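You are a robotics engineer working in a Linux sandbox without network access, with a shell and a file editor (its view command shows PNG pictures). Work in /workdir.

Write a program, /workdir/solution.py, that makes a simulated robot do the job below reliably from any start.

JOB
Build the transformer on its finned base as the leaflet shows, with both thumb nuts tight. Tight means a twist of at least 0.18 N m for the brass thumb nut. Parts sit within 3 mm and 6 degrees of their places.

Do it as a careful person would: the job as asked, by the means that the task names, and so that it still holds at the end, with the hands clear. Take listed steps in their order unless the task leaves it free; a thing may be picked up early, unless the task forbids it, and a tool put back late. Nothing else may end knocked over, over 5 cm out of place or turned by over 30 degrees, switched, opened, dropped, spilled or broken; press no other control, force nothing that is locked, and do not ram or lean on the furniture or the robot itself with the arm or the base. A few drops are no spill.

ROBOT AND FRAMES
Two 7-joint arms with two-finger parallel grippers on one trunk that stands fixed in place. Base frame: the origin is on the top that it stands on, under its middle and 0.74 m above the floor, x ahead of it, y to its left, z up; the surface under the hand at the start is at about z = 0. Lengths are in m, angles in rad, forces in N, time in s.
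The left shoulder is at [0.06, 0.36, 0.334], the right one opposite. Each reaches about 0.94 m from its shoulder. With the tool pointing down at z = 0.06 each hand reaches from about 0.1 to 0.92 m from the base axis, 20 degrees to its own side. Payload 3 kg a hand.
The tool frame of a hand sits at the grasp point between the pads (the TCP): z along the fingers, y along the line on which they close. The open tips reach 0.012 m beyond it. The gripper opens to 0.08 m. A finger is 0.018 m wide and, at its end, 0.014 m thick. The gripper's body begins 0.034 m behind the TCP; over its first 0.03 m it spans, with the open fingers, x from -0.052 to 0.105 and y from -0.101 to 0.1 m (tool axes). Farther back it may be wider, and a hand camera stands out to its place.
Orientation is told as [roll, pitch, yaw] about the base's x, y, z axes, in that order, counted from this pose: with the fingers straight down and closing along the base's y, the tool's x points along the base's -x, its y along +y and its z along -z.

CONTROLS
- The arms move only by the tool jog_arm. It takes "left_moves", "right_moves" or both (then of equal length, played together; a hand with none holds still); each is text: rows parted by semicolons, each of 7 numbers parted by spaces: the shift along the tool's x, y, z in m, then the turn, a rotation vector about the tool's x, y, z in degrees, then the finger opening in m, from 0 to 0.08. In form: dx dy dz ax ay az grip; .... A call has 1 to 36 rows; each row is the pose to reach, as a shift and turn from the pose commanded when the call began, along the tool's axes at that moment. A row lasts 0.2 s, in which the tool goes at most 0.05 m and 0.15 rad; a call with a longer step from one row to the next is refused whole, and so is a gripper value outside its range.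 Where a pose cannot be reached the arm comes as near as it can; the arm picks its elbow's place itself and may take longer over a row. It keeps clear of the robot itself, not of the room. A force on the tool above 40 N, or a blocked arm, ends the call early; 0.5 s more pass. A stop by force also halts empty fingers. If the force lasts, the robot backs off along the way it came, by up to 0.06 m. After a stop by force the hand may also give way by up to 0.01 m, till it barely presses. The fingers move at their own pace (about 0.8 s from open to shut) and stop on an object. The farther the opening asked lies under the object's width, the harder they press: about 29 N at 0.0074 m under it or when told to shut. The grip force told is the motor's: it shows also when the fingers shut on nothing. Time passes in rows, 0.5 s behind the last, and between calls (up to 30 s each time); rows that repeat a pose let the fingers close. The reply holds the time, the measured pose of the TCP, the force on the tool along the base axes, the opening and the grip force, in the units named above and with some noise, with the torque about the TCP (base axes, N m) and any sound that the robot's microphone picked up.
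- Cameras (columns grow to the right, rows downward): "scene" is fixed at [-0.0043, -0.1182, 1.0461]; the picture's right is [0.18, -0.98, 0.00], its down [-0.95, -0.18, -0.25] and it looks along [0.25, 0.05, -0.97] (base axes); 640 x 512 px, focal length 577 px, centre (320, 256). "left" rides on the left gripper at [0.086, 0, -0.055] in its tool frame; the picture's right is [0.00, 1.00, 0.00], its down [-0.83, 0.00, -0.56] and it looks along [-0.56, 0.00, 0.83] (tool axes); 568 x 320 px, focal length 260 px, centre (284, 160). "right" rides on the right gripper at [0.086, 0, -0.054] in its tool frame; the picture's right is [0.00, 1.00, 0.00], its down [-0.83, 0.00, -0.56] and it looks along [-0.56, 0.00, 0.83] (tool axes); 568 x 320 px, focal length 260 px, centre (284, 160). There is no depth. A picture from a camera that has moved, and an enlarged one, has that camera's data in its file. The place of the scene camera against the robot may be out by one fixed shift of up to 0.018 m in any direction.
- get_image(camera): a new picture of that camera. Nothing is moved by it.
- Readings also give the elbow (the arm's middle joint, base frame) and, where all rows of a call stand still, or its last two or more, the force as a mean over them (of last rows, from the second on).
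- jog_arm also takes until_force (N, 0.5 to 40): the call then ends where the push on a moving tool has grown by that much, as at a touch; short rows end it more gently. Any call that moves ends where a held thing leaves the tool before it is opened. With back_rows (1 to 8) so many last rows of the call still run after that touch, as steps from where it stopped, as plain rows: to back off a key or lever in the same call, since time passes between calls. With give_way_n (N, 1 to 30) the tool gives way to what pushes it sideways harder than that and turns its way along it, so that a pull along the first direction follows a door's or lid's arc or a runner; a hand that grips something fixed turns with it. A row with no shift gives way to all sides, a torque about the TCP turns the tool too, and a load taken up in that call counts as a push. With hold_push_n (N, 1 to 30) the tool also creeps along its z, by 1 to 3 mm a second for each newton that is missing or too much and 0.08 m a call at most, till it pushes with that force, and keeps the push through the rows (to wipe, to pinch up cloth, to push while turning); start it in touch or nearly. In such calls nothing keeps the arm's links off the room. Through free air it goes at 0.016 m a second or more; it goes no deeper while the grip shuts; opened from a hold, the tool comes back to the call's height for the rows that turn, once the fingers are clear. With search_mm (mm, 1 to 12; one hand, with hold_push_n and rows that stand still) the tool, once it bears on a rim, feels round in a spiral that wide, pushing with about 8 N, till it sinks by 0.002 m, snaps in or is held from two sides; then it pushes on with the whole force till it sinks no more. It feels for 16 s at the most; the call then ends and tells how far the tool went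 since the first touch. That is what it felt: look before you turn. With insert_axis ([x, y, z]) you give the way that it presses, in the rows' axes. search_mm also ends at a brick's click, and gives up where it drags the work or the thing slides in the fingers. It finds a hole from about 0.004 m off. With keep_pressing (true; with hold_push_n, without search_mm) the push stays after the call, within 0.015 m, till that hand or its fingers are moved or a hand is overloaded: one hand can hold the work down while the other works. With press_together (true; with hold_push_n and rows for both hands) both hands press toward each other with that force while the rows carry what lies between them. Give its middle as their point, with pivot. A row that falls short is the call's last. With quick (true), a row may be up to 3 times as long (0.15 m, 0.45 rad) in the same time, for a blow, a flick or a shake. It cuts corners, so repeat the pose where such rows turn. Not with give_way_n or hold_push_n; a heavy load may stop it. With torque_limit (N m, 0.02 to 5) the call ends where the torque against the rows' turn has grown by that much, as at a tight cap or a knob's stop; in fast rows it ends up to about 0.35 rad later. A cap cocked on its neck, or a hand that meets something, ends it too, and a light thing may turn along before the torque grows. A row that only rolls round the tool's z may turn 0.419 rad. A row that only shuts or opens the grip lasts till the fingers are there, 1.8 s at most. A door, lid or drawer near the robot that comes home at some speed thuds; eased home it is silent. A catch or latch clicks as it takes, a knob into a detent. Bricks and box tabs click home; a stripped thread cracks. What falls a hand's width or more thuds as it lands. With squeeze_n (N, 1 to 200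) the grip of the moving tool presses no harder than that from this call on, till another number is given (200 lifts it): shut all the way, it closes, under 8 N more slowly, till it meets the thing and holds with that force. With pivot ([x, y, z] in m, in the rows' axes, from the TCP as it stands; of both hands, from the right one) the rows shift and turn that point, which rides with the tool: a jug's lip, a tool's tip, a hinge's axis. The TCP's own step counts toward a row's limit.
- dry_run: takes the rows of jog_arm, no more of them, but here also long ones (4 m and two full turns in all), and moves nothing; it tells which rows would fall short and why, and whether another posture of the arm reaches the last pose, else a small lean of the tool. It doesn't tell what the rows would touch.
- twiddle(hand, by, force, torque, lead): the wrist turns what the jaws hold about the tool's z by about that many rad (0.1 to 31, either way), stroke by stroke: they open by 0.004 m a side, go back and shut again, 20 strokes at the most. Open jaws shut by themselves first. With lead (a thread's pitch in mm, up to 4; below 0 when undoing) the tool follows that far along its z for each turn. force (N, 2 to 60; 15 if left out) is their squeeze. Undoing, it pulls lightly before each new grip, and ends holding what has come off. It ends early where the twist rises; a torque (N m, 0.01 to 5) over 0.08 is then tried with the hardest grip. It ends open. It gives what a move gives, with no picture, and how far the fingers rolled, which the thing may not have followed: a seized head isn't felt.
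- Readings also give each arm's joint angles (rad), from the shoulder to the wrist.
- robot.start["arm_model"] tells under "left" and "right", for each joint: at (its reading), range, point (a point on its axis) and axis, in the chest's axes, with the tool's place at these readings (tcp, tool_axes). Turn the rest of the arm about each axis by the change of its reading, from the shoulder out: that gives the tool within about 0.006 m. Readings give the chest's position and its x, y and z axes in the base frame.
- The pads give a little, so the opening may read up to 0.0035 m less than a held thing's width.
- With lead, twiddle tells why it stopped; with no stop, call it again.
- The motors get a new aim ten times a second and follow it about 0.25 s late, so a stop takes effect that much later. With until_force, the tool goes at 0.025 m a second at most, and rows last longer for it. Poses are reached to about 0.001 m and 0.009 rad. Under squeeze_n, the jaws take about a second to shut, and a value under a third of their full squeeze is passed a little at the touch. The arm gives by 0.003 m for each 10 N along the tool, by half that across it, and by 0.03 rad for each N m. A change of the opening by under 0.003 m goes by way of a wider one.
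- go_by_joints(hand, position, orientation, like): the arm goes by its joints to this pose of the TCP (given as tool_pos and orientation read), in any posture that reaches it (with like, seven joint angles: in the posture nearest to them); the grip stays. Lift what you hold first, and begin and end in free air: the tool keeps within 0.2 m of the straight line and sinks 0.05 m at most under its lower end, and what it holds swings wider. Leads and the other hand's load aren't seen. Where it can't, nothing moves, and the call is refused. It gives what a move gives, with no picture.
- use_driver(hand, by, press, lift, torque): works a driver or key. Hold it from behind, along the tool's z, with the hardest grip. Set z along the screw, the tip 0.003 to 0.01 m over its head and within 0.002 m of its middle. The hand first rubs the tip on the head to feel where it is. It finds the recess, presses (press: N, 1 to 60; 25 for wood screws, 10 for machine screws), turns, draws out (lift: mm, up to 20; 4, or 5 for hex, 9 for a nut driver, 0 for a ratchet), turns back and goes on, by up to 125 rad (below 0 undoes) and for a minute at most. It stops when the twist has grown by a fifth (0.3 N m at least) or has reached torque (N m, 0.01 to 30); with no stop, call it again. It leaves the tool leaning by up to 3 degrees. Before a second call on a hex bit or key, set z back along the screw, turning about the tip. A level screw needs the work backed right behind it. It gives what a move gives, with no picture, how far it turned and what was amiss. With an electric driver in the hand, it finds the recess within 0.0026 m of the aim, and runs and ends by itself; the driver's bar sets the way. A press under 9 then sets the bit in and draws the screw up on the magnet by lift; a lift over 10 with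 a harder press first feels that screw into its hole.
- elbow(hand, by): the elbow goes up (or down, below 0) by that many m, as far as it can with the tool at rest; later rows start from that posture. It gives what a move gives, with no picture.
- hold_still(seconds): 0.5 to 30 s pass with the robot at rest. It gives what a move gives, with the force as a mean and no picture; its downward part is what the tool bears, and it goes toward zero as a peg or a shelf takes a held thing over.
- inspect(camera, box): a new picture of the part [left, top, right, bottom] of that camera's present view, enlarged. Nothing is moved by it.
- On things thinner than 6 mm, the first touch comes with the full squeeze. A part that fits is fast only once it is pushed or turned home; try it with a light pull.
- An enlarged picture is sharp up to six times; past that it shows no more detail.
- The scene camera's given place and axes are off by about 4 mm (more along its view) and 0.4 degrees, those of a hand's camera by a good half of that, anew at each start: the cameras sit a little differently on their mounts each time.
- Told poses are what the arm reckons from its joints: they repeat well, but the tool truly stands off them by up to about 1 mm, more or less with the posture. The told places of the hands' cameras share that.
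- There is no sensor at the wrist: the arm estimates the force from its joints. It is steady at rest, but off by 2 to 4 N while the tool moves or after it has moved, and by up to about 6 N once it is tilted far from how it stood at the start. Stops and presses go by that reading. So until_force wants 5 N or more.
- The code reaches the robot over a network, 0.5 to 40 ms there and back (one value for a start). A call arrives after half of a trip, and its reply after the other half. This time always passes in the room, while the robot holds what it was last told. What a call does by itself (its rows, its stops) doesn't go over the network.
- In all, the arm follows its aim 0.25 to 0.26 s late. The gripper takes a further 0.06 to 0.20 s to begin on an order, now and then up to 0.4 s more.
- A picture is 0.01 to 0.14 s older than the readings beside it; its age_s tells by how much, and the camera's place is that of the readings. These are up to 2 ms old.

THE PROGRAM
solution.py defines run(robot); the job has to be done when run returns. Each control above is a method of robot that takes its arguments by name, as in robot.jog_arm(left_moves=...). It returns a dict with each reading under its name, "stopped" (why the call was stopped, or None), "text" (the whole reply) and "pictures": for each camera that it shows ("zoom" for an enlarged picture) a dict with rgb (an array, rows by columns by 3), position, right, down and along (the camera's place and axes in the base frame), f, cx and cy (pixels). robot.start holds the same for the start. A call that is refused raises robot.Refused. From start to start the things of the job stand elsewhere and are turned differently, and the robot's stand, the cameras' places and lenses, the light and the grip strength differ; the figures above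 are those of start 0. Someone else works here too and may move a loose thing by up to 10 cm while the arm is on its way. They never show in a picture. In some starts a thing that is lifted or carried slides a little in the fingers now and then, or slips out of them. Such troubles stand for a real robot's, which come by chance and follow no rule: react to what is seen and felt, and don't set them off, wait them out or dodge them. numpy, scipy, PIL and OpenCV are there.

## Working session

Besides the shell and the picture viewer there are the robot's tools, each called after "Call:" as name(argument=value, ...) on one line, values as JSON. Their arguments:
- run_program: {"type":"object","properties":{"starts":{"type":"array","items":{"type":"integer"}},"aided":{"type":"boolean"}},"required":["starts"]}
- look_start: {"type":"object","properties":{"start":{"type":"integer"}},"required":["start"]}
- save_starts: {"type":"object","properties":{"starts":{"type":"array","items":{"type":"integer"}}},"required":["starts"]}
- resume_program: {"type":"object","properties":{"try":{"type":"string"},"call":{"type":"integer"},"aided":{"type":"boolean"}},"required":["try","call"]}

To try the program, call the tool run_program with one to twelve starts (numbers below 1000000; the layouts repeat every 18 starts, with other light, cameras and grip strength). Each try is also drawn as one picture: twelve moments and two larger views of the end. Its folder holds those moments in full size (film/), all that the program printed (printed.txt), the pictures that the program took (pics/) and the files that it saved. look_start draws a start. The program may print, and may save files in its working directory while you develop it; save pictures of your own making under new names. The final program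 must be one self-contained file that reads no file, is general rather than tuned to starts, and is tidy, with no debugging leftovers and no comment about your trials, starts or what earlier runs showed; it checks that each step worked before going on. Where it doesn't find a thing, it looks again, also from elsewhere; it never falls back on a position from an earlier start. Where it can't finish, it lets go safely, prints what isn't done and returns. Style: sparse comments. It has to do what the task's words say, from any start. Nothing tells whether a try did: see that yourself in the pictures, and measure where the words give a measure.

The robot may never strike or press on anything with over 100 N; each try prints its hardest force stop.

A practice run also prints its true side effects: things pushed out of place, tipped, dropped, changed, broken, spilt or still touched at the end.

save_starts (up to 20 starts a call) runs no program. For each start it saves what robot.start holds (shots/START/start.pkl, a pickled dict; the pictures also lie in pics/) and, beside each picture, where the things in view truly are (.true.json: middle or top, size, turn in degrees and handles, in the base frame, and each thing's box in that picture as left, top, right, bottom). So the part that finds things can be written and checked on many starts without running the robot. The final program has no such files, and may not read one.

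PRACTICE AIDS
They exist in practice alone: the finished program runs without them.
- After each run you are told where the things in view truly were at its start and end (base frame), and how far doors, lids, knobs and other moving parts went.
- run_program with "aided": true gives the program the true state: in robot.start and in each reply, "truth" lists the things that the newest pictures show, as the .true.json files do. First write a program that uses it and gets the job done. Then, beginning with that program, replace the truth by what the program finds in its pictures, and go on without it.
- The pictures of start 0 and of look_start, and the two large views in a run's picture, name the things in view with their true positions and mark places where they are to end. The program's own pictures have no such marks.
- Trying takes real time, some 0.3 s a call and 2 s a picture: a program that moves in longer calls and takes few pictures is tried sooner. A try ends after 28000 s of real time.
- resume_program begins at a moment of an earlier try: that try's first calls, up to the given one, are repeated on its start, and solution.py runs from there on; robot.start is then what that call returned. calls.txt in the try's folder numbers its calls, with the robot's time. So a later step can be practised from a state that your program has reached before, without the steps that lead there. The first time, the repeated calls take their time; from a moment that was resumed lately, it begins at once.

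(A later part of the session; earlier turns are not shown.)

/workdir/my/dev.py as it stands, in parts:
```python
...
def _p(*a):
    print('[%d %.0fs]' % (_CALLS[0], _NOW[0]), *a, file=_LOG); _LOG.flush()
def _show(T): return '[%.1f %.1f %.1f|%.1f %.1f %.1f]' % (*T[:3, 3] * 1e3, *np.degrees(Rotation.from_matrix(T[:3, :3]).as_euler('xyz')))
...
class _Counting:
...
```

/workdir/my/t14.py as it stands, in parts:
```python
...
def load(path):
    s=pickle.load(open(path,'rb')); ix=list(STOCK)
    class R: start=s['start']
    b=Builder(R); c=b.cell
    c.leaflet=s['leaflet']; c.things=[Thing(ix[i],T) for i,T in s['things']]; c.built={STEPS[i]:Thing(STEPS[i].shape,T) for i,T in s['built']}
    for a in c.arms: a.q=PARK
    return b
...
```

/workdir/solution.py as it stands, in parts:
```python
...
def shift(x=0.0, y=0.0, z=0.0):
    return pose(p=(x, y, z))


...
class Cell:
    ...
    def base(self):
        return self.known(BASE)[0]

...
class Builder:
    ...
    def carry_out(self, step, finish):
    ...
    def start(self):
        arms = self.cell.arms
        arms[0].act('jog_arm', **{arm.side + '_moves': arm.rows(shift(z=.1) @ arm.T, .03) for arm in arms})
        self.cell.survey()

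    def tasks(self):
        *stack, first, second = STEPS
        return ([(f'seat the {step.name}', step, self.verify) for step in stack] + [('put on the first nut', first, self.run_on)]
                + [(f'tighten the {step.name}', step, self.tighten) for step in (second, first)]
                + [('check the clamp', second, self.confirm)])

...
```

```bash
cd /workdir && python3 - <<'E'
import cv2, numpy as np
d='runs/061_start279/pics/'
names=['087_left','088_zoom','089_zoom','091_zoom','095_zoom','098_zoom','102_zoom','105_zoom','109_zoom']
ims=[]
for n in names:
    im=cv2.imread(d+n+'.png'); print(n, im.shape)
    s=min(520/im.shape[1],400/im.shape[0]); im=cv2.resize(im,None,fx=s,fy=s,interpolation=cv2.INTER_AREA)
    c=np.zeros((400,520,3),np.uint8); c[:im.shape[0],:im.shape[1]]=im; cv2.putText(c,n,(5,20),0,.6,(0,0,255),2); ims.append(c)
cv2.imwrite('my/v279.png',np.vstack([np.hstack(ims[i:i+3]) for i in (0,3,6)]))
E
cat runs/061_start279/printed.txt | head -30; cat my/dev.py; cat my/p1.py; cat my/p10.py; cat mk.sh
```

```text
087_left (320, 568, 3)
088_zoom (320, 568, 3)
089_zoom (320, 568, 3)
091_zoom (320, 568, 3)
095_zoom (320, 568, 3)
098_zoom (320, 568, 3)
102_zoom (320, 568, 3)
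105_zoom (320, 568, 3)
109_zoom (320, 568, 3)
yellow coil: it does not go in
yellow coil: it does not go in
yellow coil: it does not go in
yellow coil: the yellow coil is not where it was
yellow coil: it does not go in
yellow coil: it does not go in
yellow coil: it does not go in
yellow coil: it does not go in
yellow coil: it does not go in
yellow coil: it does not go in
yellow coil: it does not go in
yellow coil: it does not go in
yellow coil: it does not go in
yellow coil: it does not go in
yellow coil: it does not go in
Stopped because it took too many tries. Not done: seat the yellow coil, seat the blue coil, seat the upper core, seat the clamp bar, put on the first nut, tighten the second nut, tighten the first nut, check the clamp.


# ======== development harness
import pickle as _pk, os as _os, time as _time, sys as _sys
import warnings as _w; _w.simplefilter('ignore')
np.set_printoptions(precision=2, suppress=True, linewidth=200)
_GO = open('go.txt', 'w'); _LOG = open('dev.txt', 'w'); _N = [0]; _CALLS = [0]; _NOW = [0]; _CELL = [None]
def _p(*a):
    print('[%d %.0fs]' % (_CALLS[0], _NOW[0]), *a, file=_LOG); _LOG.flush()
def _show(T): return '[%.1f %.1f %.1f|%.1f %.1f %.1f]' % (*T[:3, 3] * 1e3, *np.degrees(Rotation.from_matrix(T[:3, :3]).as_euler('xyz')))
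def _overlay(v, shape, T, screens, tag):
    im = v.rgb[:, :, ::-1].copy()
    p, uv, n, vg = v.edges(shape, T, screens)
    if len(p):
        vg = vg * v.pixels_per_m(T[:3, 3]); off, st = v.find_edges(uv, n, 3 + vg); off = np.maximum(abs(off) - vg, 0)
        for (a, b), o, s in zip(uv, off, st): cv2.circle(im, (int(a * 16), int(b * 16)), 12, (255, 0, 255) if abs(o) < 1 and s > 4.5 else (0, 0, 255), -1, cv2.LINE_AA, 4)
    cv2.putText(im, '%d %s' % (_N[0], tag), (4, 14), 0, .45, (0, 255, 255), 1)
    cv2.imwrite('ov_%03d.jpg' % _N[0], im, [1, 88])
_fit = fit; _FITS = open('fits.pkl', 'wb')
_view = Arm.view
def _view2(self, *a):
    v = _view(self, *a); v.call = _CALLS[0]; return v
Arm.view = _view2
_jog = Arm.jog
def _jog2(self, target, *a, **k):
    self._target = target
    return _jog(self, target, *a, **k)
Arm.jog = _jog2
def fit(views, shape, T, spread, screens=(), *a, **k):
    r = _fit(views, shape, T, spread, screens, *a, **k)
    who = _sys._getframe(1).f_code.co_name
    if who != 'recognise':
        _N[0] += 1
        _p('  fit#%d' % _N[0], who, shape.name, 'share %.2f' % r[1], 'n', len(views[-1].edges(shape, r[0], screens)[0]), 'd', _show(inv(T) @ r[0]), ('mount ' + _show(r[2])) if len(views) > 1 else '')
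        _overlay(views[-1], shape, r[0], screens, who + ' ' + shape.name)
        _pk.dump(dict(n=_N[0], who=who, shape=shape.name, T=T, spread=spread, screens=screens, a=a, k=k, r=r, views=[(cv2.imencode('.png', v.rgb)[1], v.f, v.centre, v.holder, v.camera, v.screens) for v in views]), _FITS); _FITS.flush()
    return r
_rec = recognise
def recognise(view, shape, spot, *a, **k):
    T = _rec(view, shape, spot, *a, **k); _N[0] += 1
    _p('  recognise#%d' % _N[0], shape.name, spot.round(3) * 1e3, None if T is None else _show(T))
    _overlay(view, shape, shift(z=9) if T is None else T, (), 'rec ' + shape.name)
    v = view
    _pk.dump(dict(n=_N[0], who='recognise', shape=shape.name, spot=spot, a=a, k=k, r=T, hidden=cv2.imencode('.png', v.hidden.astype(np.uint8))[1], views=[(cv2.imencode('.png', v.rgb)[1], v.f, v.centre, v.holder, v.camera, v.screens)]), _FITS); _FITS.flush()
    return T
_act = Arm.act
def _act2(self, control, **k):
    try: r = _act(self, control, **k)
    except Exception as e:
        _p(self.side, control, 'REFUSED', e, 'q', self.q, 'like', np.array(k.get('like', 0)), 'from', _show(self.T), 'to', np.array(k.get('position', 0)) * 1e3, np.degrees(k.get('orientation', 0))); raise
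    _NOW[0] = r['time']
    if control == 'go_by_joints': print('GO', self.side, *np.round(k['like'], 2), '|', *np.round(self.q - k['like'], 2), file=_GO); _GO.flush()
    extra = {a: b for a, b in k.items() if not a.endswith('_moves') and a not in ('hand', 'position', 'orientation', 'like')}
    if 'roll' == _sys._getframe(1).f_code.co_name and ';' not in k[self.side + '_moves'] and not r['stopped'] and 'crack' not in r['text']: return r
    if control != 'go_by_joints' or r['stopped'] or np.abs(self.q - k['like']).max() > .2:
        _p(self.side, control, _sys._getframe(3).f_code.co_name + '<' + _sys._getframe(4).f_code.co_name, extra or '', 'p', (self.T[:3, 3] * 1e3).round(1), ('err ' + _show(shift(*-self._target[:3, 3]) @ self.T @ inv(pose(self._target[:3, :3])))) if control == 'jog_arm' and hasattr(self, '_target') else '', 'w %.1f' % (self.width * 1e3), 'ff', r[self.side + '_finger_force'], 'F', np.array(r[self.side + '_force']), 'q', self.q, (r['stopped'] or '')[:110], 'SHORT' if 'out of reach' in r['text'] else '')
    if control not in ('jog_arm', 'go_by_joints', 'twiddle') or (r['stopped'] and 'until_force' not in k) or 'out of reach' in r['text'] or 'ound' in r['text'].replace('round', '') or 'crack' in r['text']: _p('TEXT', ' | '.join(l for l in r['text'].split('\n') if not l.startswith(('left_', 'right_', 'chest'))))
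    return r
Arm.act = _act2
def _trace(cls, name, after=None):
    f = getattr(cls, name)
    def g(self, *a, **k):
        t = _time.process_time()
        _p('>>', name, *[getattr(x, 'name', getattr(x, 'side', '')) for x in a])
        try: r = f(self, *a, **k)
        except Trouble as e:
            _p('!!', name, e); raise
        if after: _p('<<', name, after(self, r, *a), 'cpu %.1f' % (_time.process_time() - t))
        return r
    setattr(cls, name, g)
_trace(Planner, 'plan', lambda s, r, *a: r and (r.arm.side, _show(r.thing.T), 'tool', _show(r.thing.T @ r.G @ pose(TOOL_DOWN)), r.run_up, float(round(r.merit, 2)), 'least', s.least_ease, r.slide, None if r.place is None else (_show(r.place.thing.T), 'tool', _show(r.place.thing.T @ r.G @ pose(TOOL_DOWN)))))
_trace(Cell, 'explore', lambda s, r, *a: 'wall %.4f' % s.wall)
_trace(Cell, 'calibrate', lambda s, r, arm: _show(inv(arm.nominal_mount) @ arm.mount) + ' base ' + _show(s.base.T))
for _n in ('reach_for', 'drag', 'pick', 'insert', 'lay_down', 'verify', 'run_down', 'wring', 'recover', 'hand_at', 'retake', 'find_on_base'):
    if hasattr(Builder, _n): _trace(Builder, _n)
_press = Arm.press
def _press2(self, *a, **k):
    self._target = self.T
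    return _press(self, *a, **k)
Arm.press = _press2
class _Counting:
    def __init__(self, robot): self._r = robot
    def __getattr__(self, n):
        v = getattr(self._r, n)
        if n in ('start', 'Refused'): return v
        def f(**k):
            r = v(**k)
            _CALLS[0] += 1
            return r
        return f
def _save_state(b, name):
    c = b.cell
    ix = list(STOCK)
    _pk.dump(dict(call=_CALLS[0], leaflet=c.leaflet, wall=c.wall, heading=c.heading, things=[(ix.index(t.shape), t.T) for t in c.things], built=[(STEPS.index(k), t.T) for k, t in c.built.items()],
                  arms=[(a.mount, a.calibrated, a.grip, None if a.load is None else ix.index(a.load.shape), a.in_hand) for a in c.arms],
                  start={k: v for k, v in c.robot.start.items() if k != 'truth'}), open(name + '.pkl', 'wb'))
    _p('STATE', name, _CALLS[0])
def _load_state(robot, path):
    s = _pk.load(open(path, 'rb')); ix = list(STOCK)
    class R(_Counting):
        start = {**s['start'], **{k: v for k, v in robot.start.items() if k != 'pictures'}}
    b = Builder(R(robot)); c = b.cell; _CALLS[0] = s['call']
    c.leaflet = s['leaflet']; c.wall = s.get('wall', .625); c.heading = s.get('heading', c.heading); c.things = [Thing(ix[i], T) for i, T in s['things']]; c.built = {STEPS[i]: Thing(STEPS[i].shape, T) for i, T in s['built']}
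    for a, (m, cal, g, l, ih) in zip(c.arms, s['arms']):
        a.mount, a.calibrated, a.grip, a.load, a.in_hand = m, cal, g, None if l is None else Thing(ix[l], EYE), ih
    return b
import threading as _th
def _dog():
    t0 = _time.time()
    while True:
        _time.sleep(5)
        if _time.process_time() > 1500 or _time.time() - t0 > 6000:
            print('WATCHDOG', file=_LOG); _LOG.flush(); _os._exit(3)
_th.Thread(target=_dog, daemon=True).start()

def _truth(b, side='left'):
    r = b.cell.robot.get_image(camera=side)
    return ' '.join('%s %s %.1f' % (t['name'][-4:], np.round(np.array(t['centre']) * 1e3, 1), t['yaw']) for t in r.get('truth', []) if 'nut' in t['name'] or 'base' in t['name'] or 'bar' in t['name'])
_carry = Builder.carry_out; _K = [0]
def _carry2(self, step, finish):
    _save_state(self, 'state%d' % _K[0]); _K[0] += 1
    return _carry(self, step, finish)
Builder.carry_out = _carry2
_run = run
def run(robot):
    _run(_Counting(robot))

def run(robot):
    b = _load_state(robot, '/workdir/runs/058_start254/state1.pkl'); c = b.cell
    c.things = [t for t in c.things if t.shape is not YELLOW]
    b.recover(STEPS[1], False)
    for name, step, finish in b.tasks()[1:3]:
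        b.carry_out(step, finish)
    b.stand_clear()
#!/bin/bash
cd /workdir; cat src/[a-z]_*.py "$@" > solution.py; python3 -m py_compile solution.py && python3 -c "import solution"; rm -rf go.txt dev.txt fits.pkl __pycache__
```

View /workdir/my/v279.png

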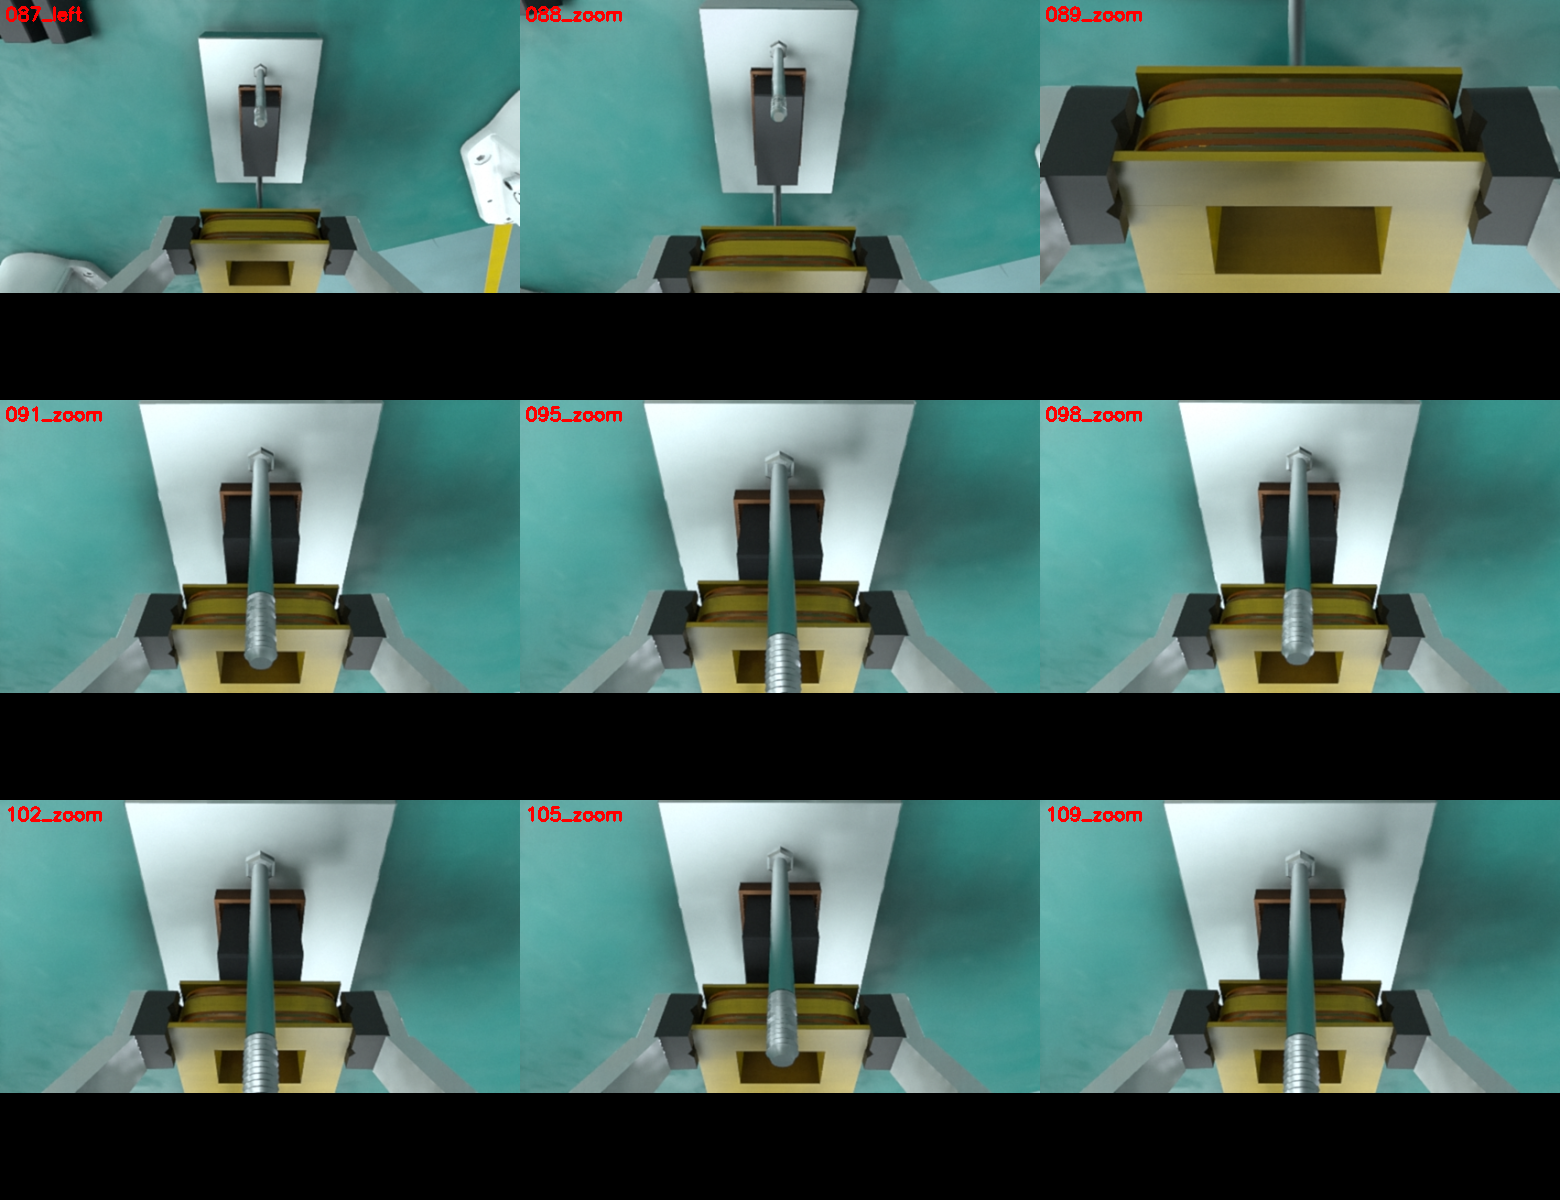

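```bash
cd /workdir && sed -n 240,372p solution.py; sed -n 720,790p solution.py
```

```text
# ---------------------------------------------------------------- the parts

PLATE_TOP, FRAME_TOP, STUD_TOP, STUDS = 0.026, 0.0327, 0.109, (0.047, -0.047)
CORE_HEIGHT, YOKE = 0.0325, 0.0099
NUT_HEIGHT, COLLAR, THREAD = 0.016, 0.005, 0.001
EYE, OVER, ON_SIDE, ON_END = np.eye(4), spin(x=PI), spin(x=PI / 2), spin(y=PI / 2)
SIGNS = np.array([(x, y, z) for x in (-1, 1) for y in (-1, 1) for z in (-1, 1)])


def ring(outer, inner, z0, z1):
    (a, b), (c, d) = outer, inner
    return [((-a, -b, z0), (a, -d, z1)), ((-a, d, z0), (a, b, z1)), ((-a, -d, z0), (-c, d, z1)), ((c, -d, z0), (a, d, z1))]


def block_edges(blocks, hidden=(), chamfer=0.0, bevelled=()):
    """Edge points of some blocks as rows: point, direction, the normals of the two faces, chamfer."""
    solids, rows = [box(EYE, lo, hi) for lo, hi in (*blocks, *hidden)], []
    for lo, hi in np.array(blocks):
        for along, i, j in ((0, 1, 2), (1, 0, 2), (2, 0, 1)):
            count = int((hi[along] - lo[along]) / .002)
            for si, sj in ((-1, -1), (-1, 1), (1, -1), (1, 1)):
                t, n1, n2 = np.eye(3)[along], si * np.eye(3)[i], sj * np.eye(3)[j]
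                p = np.tile(np.where(n1 + n2 > 0, hi, lo), (count, 1))
                p[:, along] = np.linspace(lo[along], hi[along], 2 * count + 1)[1::2]
                free = np.minimum(*(box_distance(p + 2e-4 * side, solids) for side in (n1 - n2, n2 - n1))) > 0
                bevel = chamfer * np.isin(p[:, 2], bevelled)
                rows.append(np.c_[p, np.tile(np.r_[t, n1, n2], (count, 1)), bevel][free])
    return np.vstack(rows)


def rim_edges(x, y, z, chamfer=0.0):
    rows = block_edges([((-x, -y, z - .001), (x, y, z))], (), chamfer, [z])
    return rows[rows[:, 2] == z]


def circle_edges(x, z, radius, outward, face):
    a = np.linspace(0, 2 * PI, int(max(14, radius * 6000)), endpoint=False)
    out = np.c_[np.cos(a), np.sin(a), 0 * a]
    return np.c_[out * radius + [x, 0, z], np.cross(UP, out), out * outward, out * 0 + UP * face, 0 * a]


class Shape:
    """A part as blocks, edges and upright rods, with its origin in the middle of its underside."""

    def __init__(self, name, colour, blocks, edges, rods=(), rests=(), folds=2, reversible=False):
        self.name, self.colour, self.edges, self.rods, self.round = name, colour, np.vstack(edges), rods, folds > 2
        self.solids = [box(EYE, lo, hi) for lo, hi in blocks]
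        self.points = np.vstack([apply(T, SIGNS * half) for T, half in self.solids])
        low, high = self.points.min(0), self.points.max(0)
        self.middle, self.size = (low + high) / 2, high - low
        self.corners = self.middle + SIGNS * self.size / 2
        self.balance = np.average([T[:3, 3] for T, _ in self.solids], 0, [half.prod() for _, half in self.solids])
        self.painted = self.solids
        centred = shift(*-self.middle)
        self.rests = [self.grounded(R @ centred) for R in (EYE, *rests)]
        self.symmetries = [inv(centred) @ spin(z=2 * PI * k / folds) @ R @ centred
                           for R in (EYE, OVER)[:1 + reversible] for k in range(folds)]

    def grounded(self, T):
        return shift(z=-apply(T, self.points)[:, 2].min()) @ T

    def outline(self, eye):
        """Points, directions and vagueness of the edges that face an eye given in the part's own frame."""
        p, t, n1, n2, chamfer = np.split(self.edges, [3, 6, 9, 12], axis=1)
        a, b = dot(eye - p, n1)[:, None], dot(eye - p, n2)[:, None]
        both = (a > 0) & (b > 0)
        p = p - chamfer * np.where(both, (n1 + n2) / 2, np.where((a > 0) == (a + b > 0), n1, n2))
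        facing = ((a > 0) | (b > 0))[:, 0]
        points, directions, vague = [p[facing]], [t[facing]], (.7 * chamfer * both)[facing, 0]
        for x, radius, z0, z1 in self.rods:
            offset = (eye - [x, 0, 0]) * [1, 1, 0]
            k = min(radius / max(np.linalg.norm(offset), 1e-6), 1.0)
            z = np.arange(z0, z1, .002)[:, None] * UP
            for side in (-1, 1):
                points.append(z + [x, 0, 0] + radius * (k * unit(offset) + side * np.sqrt(1 - k * k) * np.cross(UP, unit(offset))))
                directions.append(z * 0 + UP)
        points = np.vstack(points)
        return points, np.vstack(directions), np.pad(vague, (0, len(points) - len(vague)))

    def boxes(self, T):
        return moved(T, self.solids)

    def hull(self, T):
        return T @ shift(*self.middle), self.size / 2

    def balls(self, T):
        counts = np.ceil(self.size / .018).astype(int)
        steps = self.size / counts
        centres = self.middle - self.size / 2 + (np.array(list(np.ndindex(*counts))) + .5) * steps
        return np.c_[apply(T, centres), np.full(len(centres), np.linalg.norm(steps) / 2.4)]


def core_shape():
    legs = ((-.03257, -.0225), (-.0098, .0098), (.0225, .03257))
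    blocks = [((-.03257, -.0135, 0), (.03257, .0135, YOKE))] + [((a, -.0135, YOKE), (b, .0135, CORE_HEIGHT)) for a, b in legs]
    return Shape('core', 'grey', blocks, [block_edges(blocks, (), .001, [CORE_HEIGHT])], rests=(OVER, ON_SIDE, ON_END))


def coil_shape(colour, height):
    flange, hole, thick = (.02157, .0262), (.0102, .0139), .0012
    flanges = ring(flange, hole, height - thick, height) + ring(flange, hole, 0, thick)
    winding = ring((.0205, .025), hole, thick, height - thick)
    return Shape(colour + ' coil', colour, flanges + winding, [block_edges(flanges, winding)], rests=(ON_SIDE, ON_END), reversible=True)


def bar_shape():
    blocks = [((-.059, -.01, 0), (.059, .01, .01))]
    holes = [circle_edges(x, z, .0037, -1, face) for x in STUDS for z, face in ((0, -1), (.01, 1))]
    return Shape('clamp bar', 'red', blocks, [block_edges(blocks, (), .0008, [0, .01])] + holes, rests=(ON_SIDE,), reversible=True)


def nut_shape():
    blocks = [((-x, -y, z0), (x, y, z1)) for x, y, z0, z1 in (
        (.009, .009, COLLAR, NUT_HEIGHT), (.013, .004, COLLAR + .001, .0145), (.004, .013, COLLAR + .001, .0145),
        (.0053, .0053, 0, COLLAR), (.007, .0027, 0, COLLAR), (.0027, .007, 0, COLLAR))]
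    circles = [circle_edges(0, z, radius, 0, face) for z, radius, face in (
        (NUT_HEIGHT, .0118, 1), (NUT_HEIGHT, .0032, 1), (COLLAR, .0118, -1), (0, .0075, -1), (0, .0032, -1))]
    return Shape('nut', 'brass', blocks, circles, [(0, .013, .007, .015)], (OVER, ON_SIDE, spin(x=.75)), folds=12)


def base_shape():
    blocks = ([((-.0686, -.0434, 0), (.0686, .0434, PLATE_TOP))] + ring((.036, .017), (.0329, .0139), PLATE_TOP, FRAME_TOP)
              + [((x - .0019, -.0019, PLATE_TOP), (x + .0019, .0019, STUD_TOP)) for x in STUDS])
    edges = [rim_edges(.07, .0448, PLATE_TOP, .0014), rim_edges(.036, .017, PLATE_TOP), rim_edges(.036, .017, FRAME_TOP),
             rim_edges(.0329, .0139, PLATE_TOP)] + [circle_edges(x, STUD_TOP, .0021, 0, 1) for x in STUDS]
    shape = Shape('base', 'any', blocks, edges, [(x, *rod) for x in STUDS for rod in ((.0028, .036, .092), (.003, .094, .108))])
    shape.painted = [box(EYE, (-.07, -.045, PLATE_TOP - .003), (.07, .045, PLATE_TOP))]
    return shape


CORE, YELLOW, BLUE = core_shape(), coil_shape('yellow', .017), coil_shape('blue', .027)
BAR, NUT, BASE = bar_shape(), nut_shape(), base_shape()

        return True

    # ---- short moves, in straight lines

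    def rows(self, target, pace):
        change = inv(self.T) @ target
        step = np.r_[change[:3, 3], rotvec(change)]
        count = int(np.clip(np.ceil(max(np.linalg.norm(step[:3]) / pace, np.linalg.norm(step[3:]) / .13)), 1, 35))
        step[3:] = np.degrees(step[3:])
        return '; '.join(' '.join('%.5f' % v for v in (*step * min(k / count, 1), self.grip)) for k in range(1, count + 2))

    def jog(self, target, pace=.03, **options):
        return self.act('jog_arm', **{self.side + '_moves': self.rows(target, pace)}, **options)

    def move(self, target, pace=.03, tolerance=.003):
        for _ in range(2):
            self.expect_free(self.jog(target, pace))
            if np.linalg.norm(self.T[:3, 3] - target[:3, 3]) < tolerance:
                return
        self.unreached.append(target)
        raise Trouble(f'the {self.side} arm fell short')

    def feel_to(self, target):
        """Goes gently to a pose; a touch at the very end is only the table, and the hand eases off it."""
        touched = self.jog(target, .004, until_force=8)['stopped']
        if np.linalg.norm(self.T[:3, 3] - target[:3, 3]) > .0035:
            raise Trouble(f'the {self.side} hand did not get there')
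        if touched:
            self.jog(shift(z=.0015) @ self.T)

    def roll(self, angle, advance=0.0):
        """Turns the hand about its own axis and advances it along that; tells the twist against the turn."""
        shares = np.linspace(0, 1, int(abs(angle) / .4) + 2)[1:]
        rows = ['0 0 %.5f 0 0 %.3f %.5f' % (advance * s, np.degrees(angle) * s, self.grip) for s in shares]
        reply = self.act('jog_arm', **{self.side + '_moves': '; '.join(rows)})
        self.expect_free(reply)
        return -self.T[:3, 2] @ reply[self.side + '_wrist_torque']

    def press(self, force, rows, **options):
        still = '; '.join(['0 0 0 0 0 0 %.5f' % self.grip] * rows)
        return self.act('jog_arm', **{self.side + '_moves': still}, hold_push_n=force, **options)

    def expect_free(self, reply):
        if reply['stopped']:
            raise Trouble(f'the {self.side} arm was stopped: {reply["stopped"]}')

    def set_grip(self, opening, **options):
        self.grip = float(np.clip(opening, 0, OPEN))
        return self.jog(self.T, **options)

    # ---- the camera

    def view(self, points=None):
        """A picture from this hand, enlarged round some points if any are given."""
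        width, height, f = self.cell.lens[self.side]
        zoom = 1
        if points is not None:
            q = apply(inv(self.T @ self.mount), points)
            uv = np.clip(f * q[:, :2] / np.maximum(q[:, 2:], .01) + [width / 2, height / 2], 0, [width, height])
            zoom = np.clip(np.min([width, height] / (np.ptp(uv, axis=0) + 4)), 1, 6)
        if zoom < 1.15:
            picture = self.cell.robot.get_image(camera=self.side)['pictures'][self.side]
        else:
            half = np.array([width, height]) / zoom / 2
            middle = np.clip((uv.min(0) + uv.max(0)) / 2, half, [width, height] - half)
            corners = [int(round(v)) for v in (*(middle - half), *(middle + half))]
            picture = self.cell.robot.inspect(camera=self.side, box=corners)['pictures']['zoom']
        axes = np.c_[picture['right'], picture['down'], picture['along']] @ self.nominal_mount[:3, :3].T
        holder = pose(Rotation.from_matrix(axes).as_matrix(), self.T[:3, 3])
        return View(picture, holder, self.mount, finger_boxes(holder, self.width))
```

```bash
cd /workdir && cp -r src src_old10 && cat > my/p11.py <<'E'

_sight = Builder.sight
def _sight2(self, arm, seat):
    r = _sight(self, arm, seat)
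    c = self.cell
    tr = c.robot.get_image(camera=arm.side).get('truth', [])
    _p('SIGHT', arm.load.shape.name, 'err in base', ((r @ c.base.T[:3, :3]).mean(0) * 1e3).round(2), 'in_hand', _show(arm.in_hand), 'base', _show(c.base.T), 'part', _show(arm.T @ arm.in_hand @ shift(*arm.load.shape.middle)),
       'TRUTH', ' '.join('%s %s %.1f' % (t['name'][-4:], np.round(np.array(t['centre']) * 1e3, 1), t['yaw']) for t in tr))
    return r
Builder.sight = _sight2
PATIENCE = 2
def run(robot):
    b = Builder(_Counting(robot))
    try:
        b.start()
        for name, step, finish in b.tasks()[:2]:
            b.carry_out(step, finish)
    except Trouble as e:
        print(e)
E
./mk.sh my/dev.py my/p11.py; sed -n 374,512p solution.py
```

```text
# ---------------------------------------------------------------- vision

def finger_boxes(T, opening):
    half = opening / 2
    spans = (((-.0105, half - .001, -.01), (.0105, half + .0155, .0135)), ((-.012, half + .002, -.04), (.012, half + .028, -.006)))
    return [box(T @ spin(z=a), lo, hi) for a in (0, PI) for lo, hi in spans]


def blocked(points, eye, boxes):
    hit = np.zeros(len(points), bool)
    for T, half in boxes:
        p = (points - T[:3, 3]) @ T[:3, :3]
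        d = (eye - T[:3, 3]) @ T[:3, :3] - p
        d[np.abs(d) < 1e-12] = 1e-12
        half = np.maximum(half - 1.5e-4, 0)
        a, b = (-half - p) / d, (half - p) / d
        enter, leave = np.minimum(a, b).max(1), np.maximum(a, b).min(1)
        hit |= (leave > np.maximum(enter, .0015 / np.linalg.norm(d, axis=1))) & (enter < 1)
    return hit


class View:
    """A picture with the pose of the tool that carries its camera (or of a fixed camera) and that camera's mount."""

    def __init__(self, picture, holder, mount=EYE, screens=()):
        self.rgb = picture['rgb']
        self.image = cv2.GaussianBlur(self.rgb.astype(np.float32), (0, 0), .7)
        self.light = cv2.GaussianBlur(255 * (self.rgb.astype(np.float32) / 255) ** 2.2, (0, 0), .7)
        self.f, self.centre = picture['f'], np.array([picture['cx'], picture['cy']]) - .5
        self.holder, self.camera, self.screens = holder, holder @ mount, list(screens)
        self.limit = np.array(self.rgb.shape[1::-1]) - 1

    @property
    def eye(self):
        return self.camera[:3, 3]

    def project(self, points, camera=None):
        camera = self.camera if camera is None else camera
        q = (points - camera[:3, 3]) @ camera[:3, :3]
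        return self.centre + self.f * q[..., :2] / np.maximum(q[..., 2:], 1e-3)

    def inside(self, uv, border=2):
        return ((uv > border) & (uv < self.limit - border)).all(-1)

    def ground(self, uv, z):
        """Where the rays through pixels meet the level z."""
        q = (np.asarray(uv) - self.centre) / self.f
        rays = np.concatenate([q, np.ones_like(q[..., :1])], -1) @ self.camera[:3, :3].T
        return self.eye + rays * (z - self.eye[2]) / np.minimum(rays[..., 2:], -1e-3)

    def pixels_per_m(self, point):
        return self.f / max((point - self.eye) @ self.camera[:3, 2], .02)

    def edges(self, shape, T, screens=()):
        """The part's edge points that this view shows: own coordinates, pixels, normals and vagueness."""
        p, t, vague = shape.outline(apply(inv(T), self.eye))
        world = apply(T, p)
        uv = self.project(world)
        along = self.project(apply(T, p + 1e-4 * t)) - uv
        keep = self.inside(uv) & (np.linalg.norm(along, axis=1) > 2.5e-5 * self.pixels_per_m(T[:3, 3]))
        keep[keep] = ~blocked(world[keep], self.eye, shape.boxes(T) + list(screens) + self.screens)
        along = unit(along[keep])
        return p[keep], uv[keep], np.c_[-along[:, 1], along[:, 0]], vague[keep]

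    def find_edges(self, uv, normals, reach):
        """Offsets along the normals to the likeliest edge within reach (pixels), and its strength."""
        most = np.max(reach)
        step = max(.5, most / 14)
        image = self.light if step <= .7 else cv2.GaussianBlur(self.light, (0, 0), step * .8)
        s = np.arange(-np.ceil(most / step) - 2, np.ceil(most / step) + 2.5) * step
        profile = 0
        for k in (-3, 0, 3):
            g = (uv + k * step * normals[:, ::-1] * [1, -1])[:, None] + s[:, None] * normals[:, None]
            profile = profile + cv2.remap(image, g.astype(np.float32), None, cv2.INTER_LINEAR, borderMode=cv2.BORDER_REPLICATE) / 3
        slope = np.linalg.norm(profile[:, 2:] - profile[:, :-2], axis=2)
        slope *= (100 / (profile.mean((1, 2))[:, None] + 4)) ** .7
        middle, s = slope[:, 1:-1], s[2:-2]
        peak = (middle >= slope[:, :-2]) & (middle > slope[:, 2:])
        far = np.abs(s) / np.reshape(reach, (-1, 1))
        merit = peak * (far < 1.1) * (np.minimum(middle, 22) + .08 * middle) * np.exp(-far ** 2)
        i, k = np.arange(len(uv)), merit.argmax(1)
        a, b, c = slope[i, k], slope[i, k + 1], slope[i, k + 2]
        return s[k] + step * np.clip(.5 * (a - c) / np.minimum(a - 2 * b + c, -1e-6), -1, 1), b * (merit.max(1) > 0)


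def nudge(T, d, centre=np.zeros(3)):
    """The pose shifted by d[:3] and turned by d[3:] about a point, all in its own axes."""
    R = turn(d[3:6])
    return T @ pose(R, d[:3] + centre - R @ centre)


def play(shifts, turns, axes=EYE):
    """The stiffness of a pose that is known to so much along and about some axes, for a part that has the given pose in them."""
    return block_diag(*(axes[:3, :3].T * np.broadcast_to(s, 3) ** -2.0 @ axes[:3, :3] for s in (shifts, turns)))


def fit(views, shape, T, stiffness, screens=(), reach=.003, riders=()):
    """Fits a part's pose to the edges in some views; twelve rows of stiffness free the camera's mount too.

    Screens are boxes that hide edges, and so are riders, which are given in the part's own frame.
    Returns the pose, the share of the edge points that the pictures bear out, and the mount's change.
    """
    prior, x, free = T, np.zeros(12), len(stiffness)
    cameras = [v.camera for v in views]
    for scale in (1, .7, .5, .35, .25, .18, .12, .1, .1):
        data, agree = [], []
        for view, camera in zip(views, cameras):
            view.camera = nudge(camera, x[6:])
            now = nudge(prior, x, shape.middle)
            p, uv, normals, vague = view.edges(shape, now, [*screens, *moved(now, riders)])
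            if len(p) < 12:
                continue
            density = view.pixels_per_m(T[:3, 3])
            span = max(2.0, max(scale * reach, .0004) * density)
            offset, strength = view.find_edges(uv, normals, span + vague * density)
            weight = np.clip((strength - 3) / 12, 0, 1) * min(1, 60 / len(p))
            data.append((view, camera, p, uv + offset[:, None] * normals, normals, weight, max(.35, span / 5) + 2 * vague * density))
            agree.append((strength > 4.5) & (np.abs(offset) < max(.9, .0003 * density) + vague * density))
        if not data:
            share = 0.0
            break
        share = np.concatenate(agree).mean()

        def misses(y):
            P = nudge(prior, y, shape.middle)
            return np.concatenate([dot(v.project(apply(P, p), nudge(c, y[6:])) - uv, n) / s for v, c, p, uv, n, _, s in data])

        weight = np.concatenate([d[5] for d in data])
        r = misses(x)
        J = np.array([misses(x + 1e-6 * e) - r for e in np.eye(12)[:free]]).T / 1e-6
        step = np.zeros(free)
        for _ in range(6):
            w = weight / (1 + (r + J @ step) ** 2)
            step = -np.linalg.solve(J.T @ (w[:, None] * J) + stiffness, J.T @ (w * r) + stiffness @ x[:free])
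        x[:free] += step
    for view, camera in zip(views, cameras):
        view.camera = camera
    return nudge(prior, x, shape.middle), share, nudge(EYE, x[6:])
```

Call:
run_program(starts=[279], aided=true)

```text
start 279: the program ran to its end; ended at 94 s after 90 calls; force stops 0; side effects: none; picture: runs/062_start279/film.png
truly, at the start (base frame, m): transformer base middle [0.192, -0.089, 0.055], turned 155.0 degrees; ferrite core middle [0.336, 0.029, 0.016], turned 64.0 degrees; wound coil middle [0.341, 0.124, 0.009], turned -38.0 degrees; wound coil middle [0.452, 0.344, 0.014], turned -74.0 degrees; ferrite core middle [0.32, -0.18, 0.016], turned -82.0 degrees; clamp bar middle [0.303, -0.266, 0.005], turned -159.0 degrees; brass thumb nut middle [0.423, -0.016, 0.008], turned -18.0 degrees; brass thumb nut middle [0.369, -0.056, 0.008], turned 134.0 degrees; leaflet middle [0.584, 0.025, 0.133], turned -98.0 degrees
truly, at the end (base frame, m): transformer base middle [0.192, -0.089, 0.055], turned 155.0 degrees; ferrite core middle [0.193, -0.089, 0.042], turned -25.0 degrees; wound coil middle [0.193, -0.089, 0.045], turned -25.0 degrees; wound coil middle [0.452, 0.344, 0.014], turned -74.0 degrees; clamp bar middle [0.303, -0.266, 0.005], turned -159.0 degrees; leaflet middle [0.584, 0.025, 0.133], turned -98.0 degrees
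```

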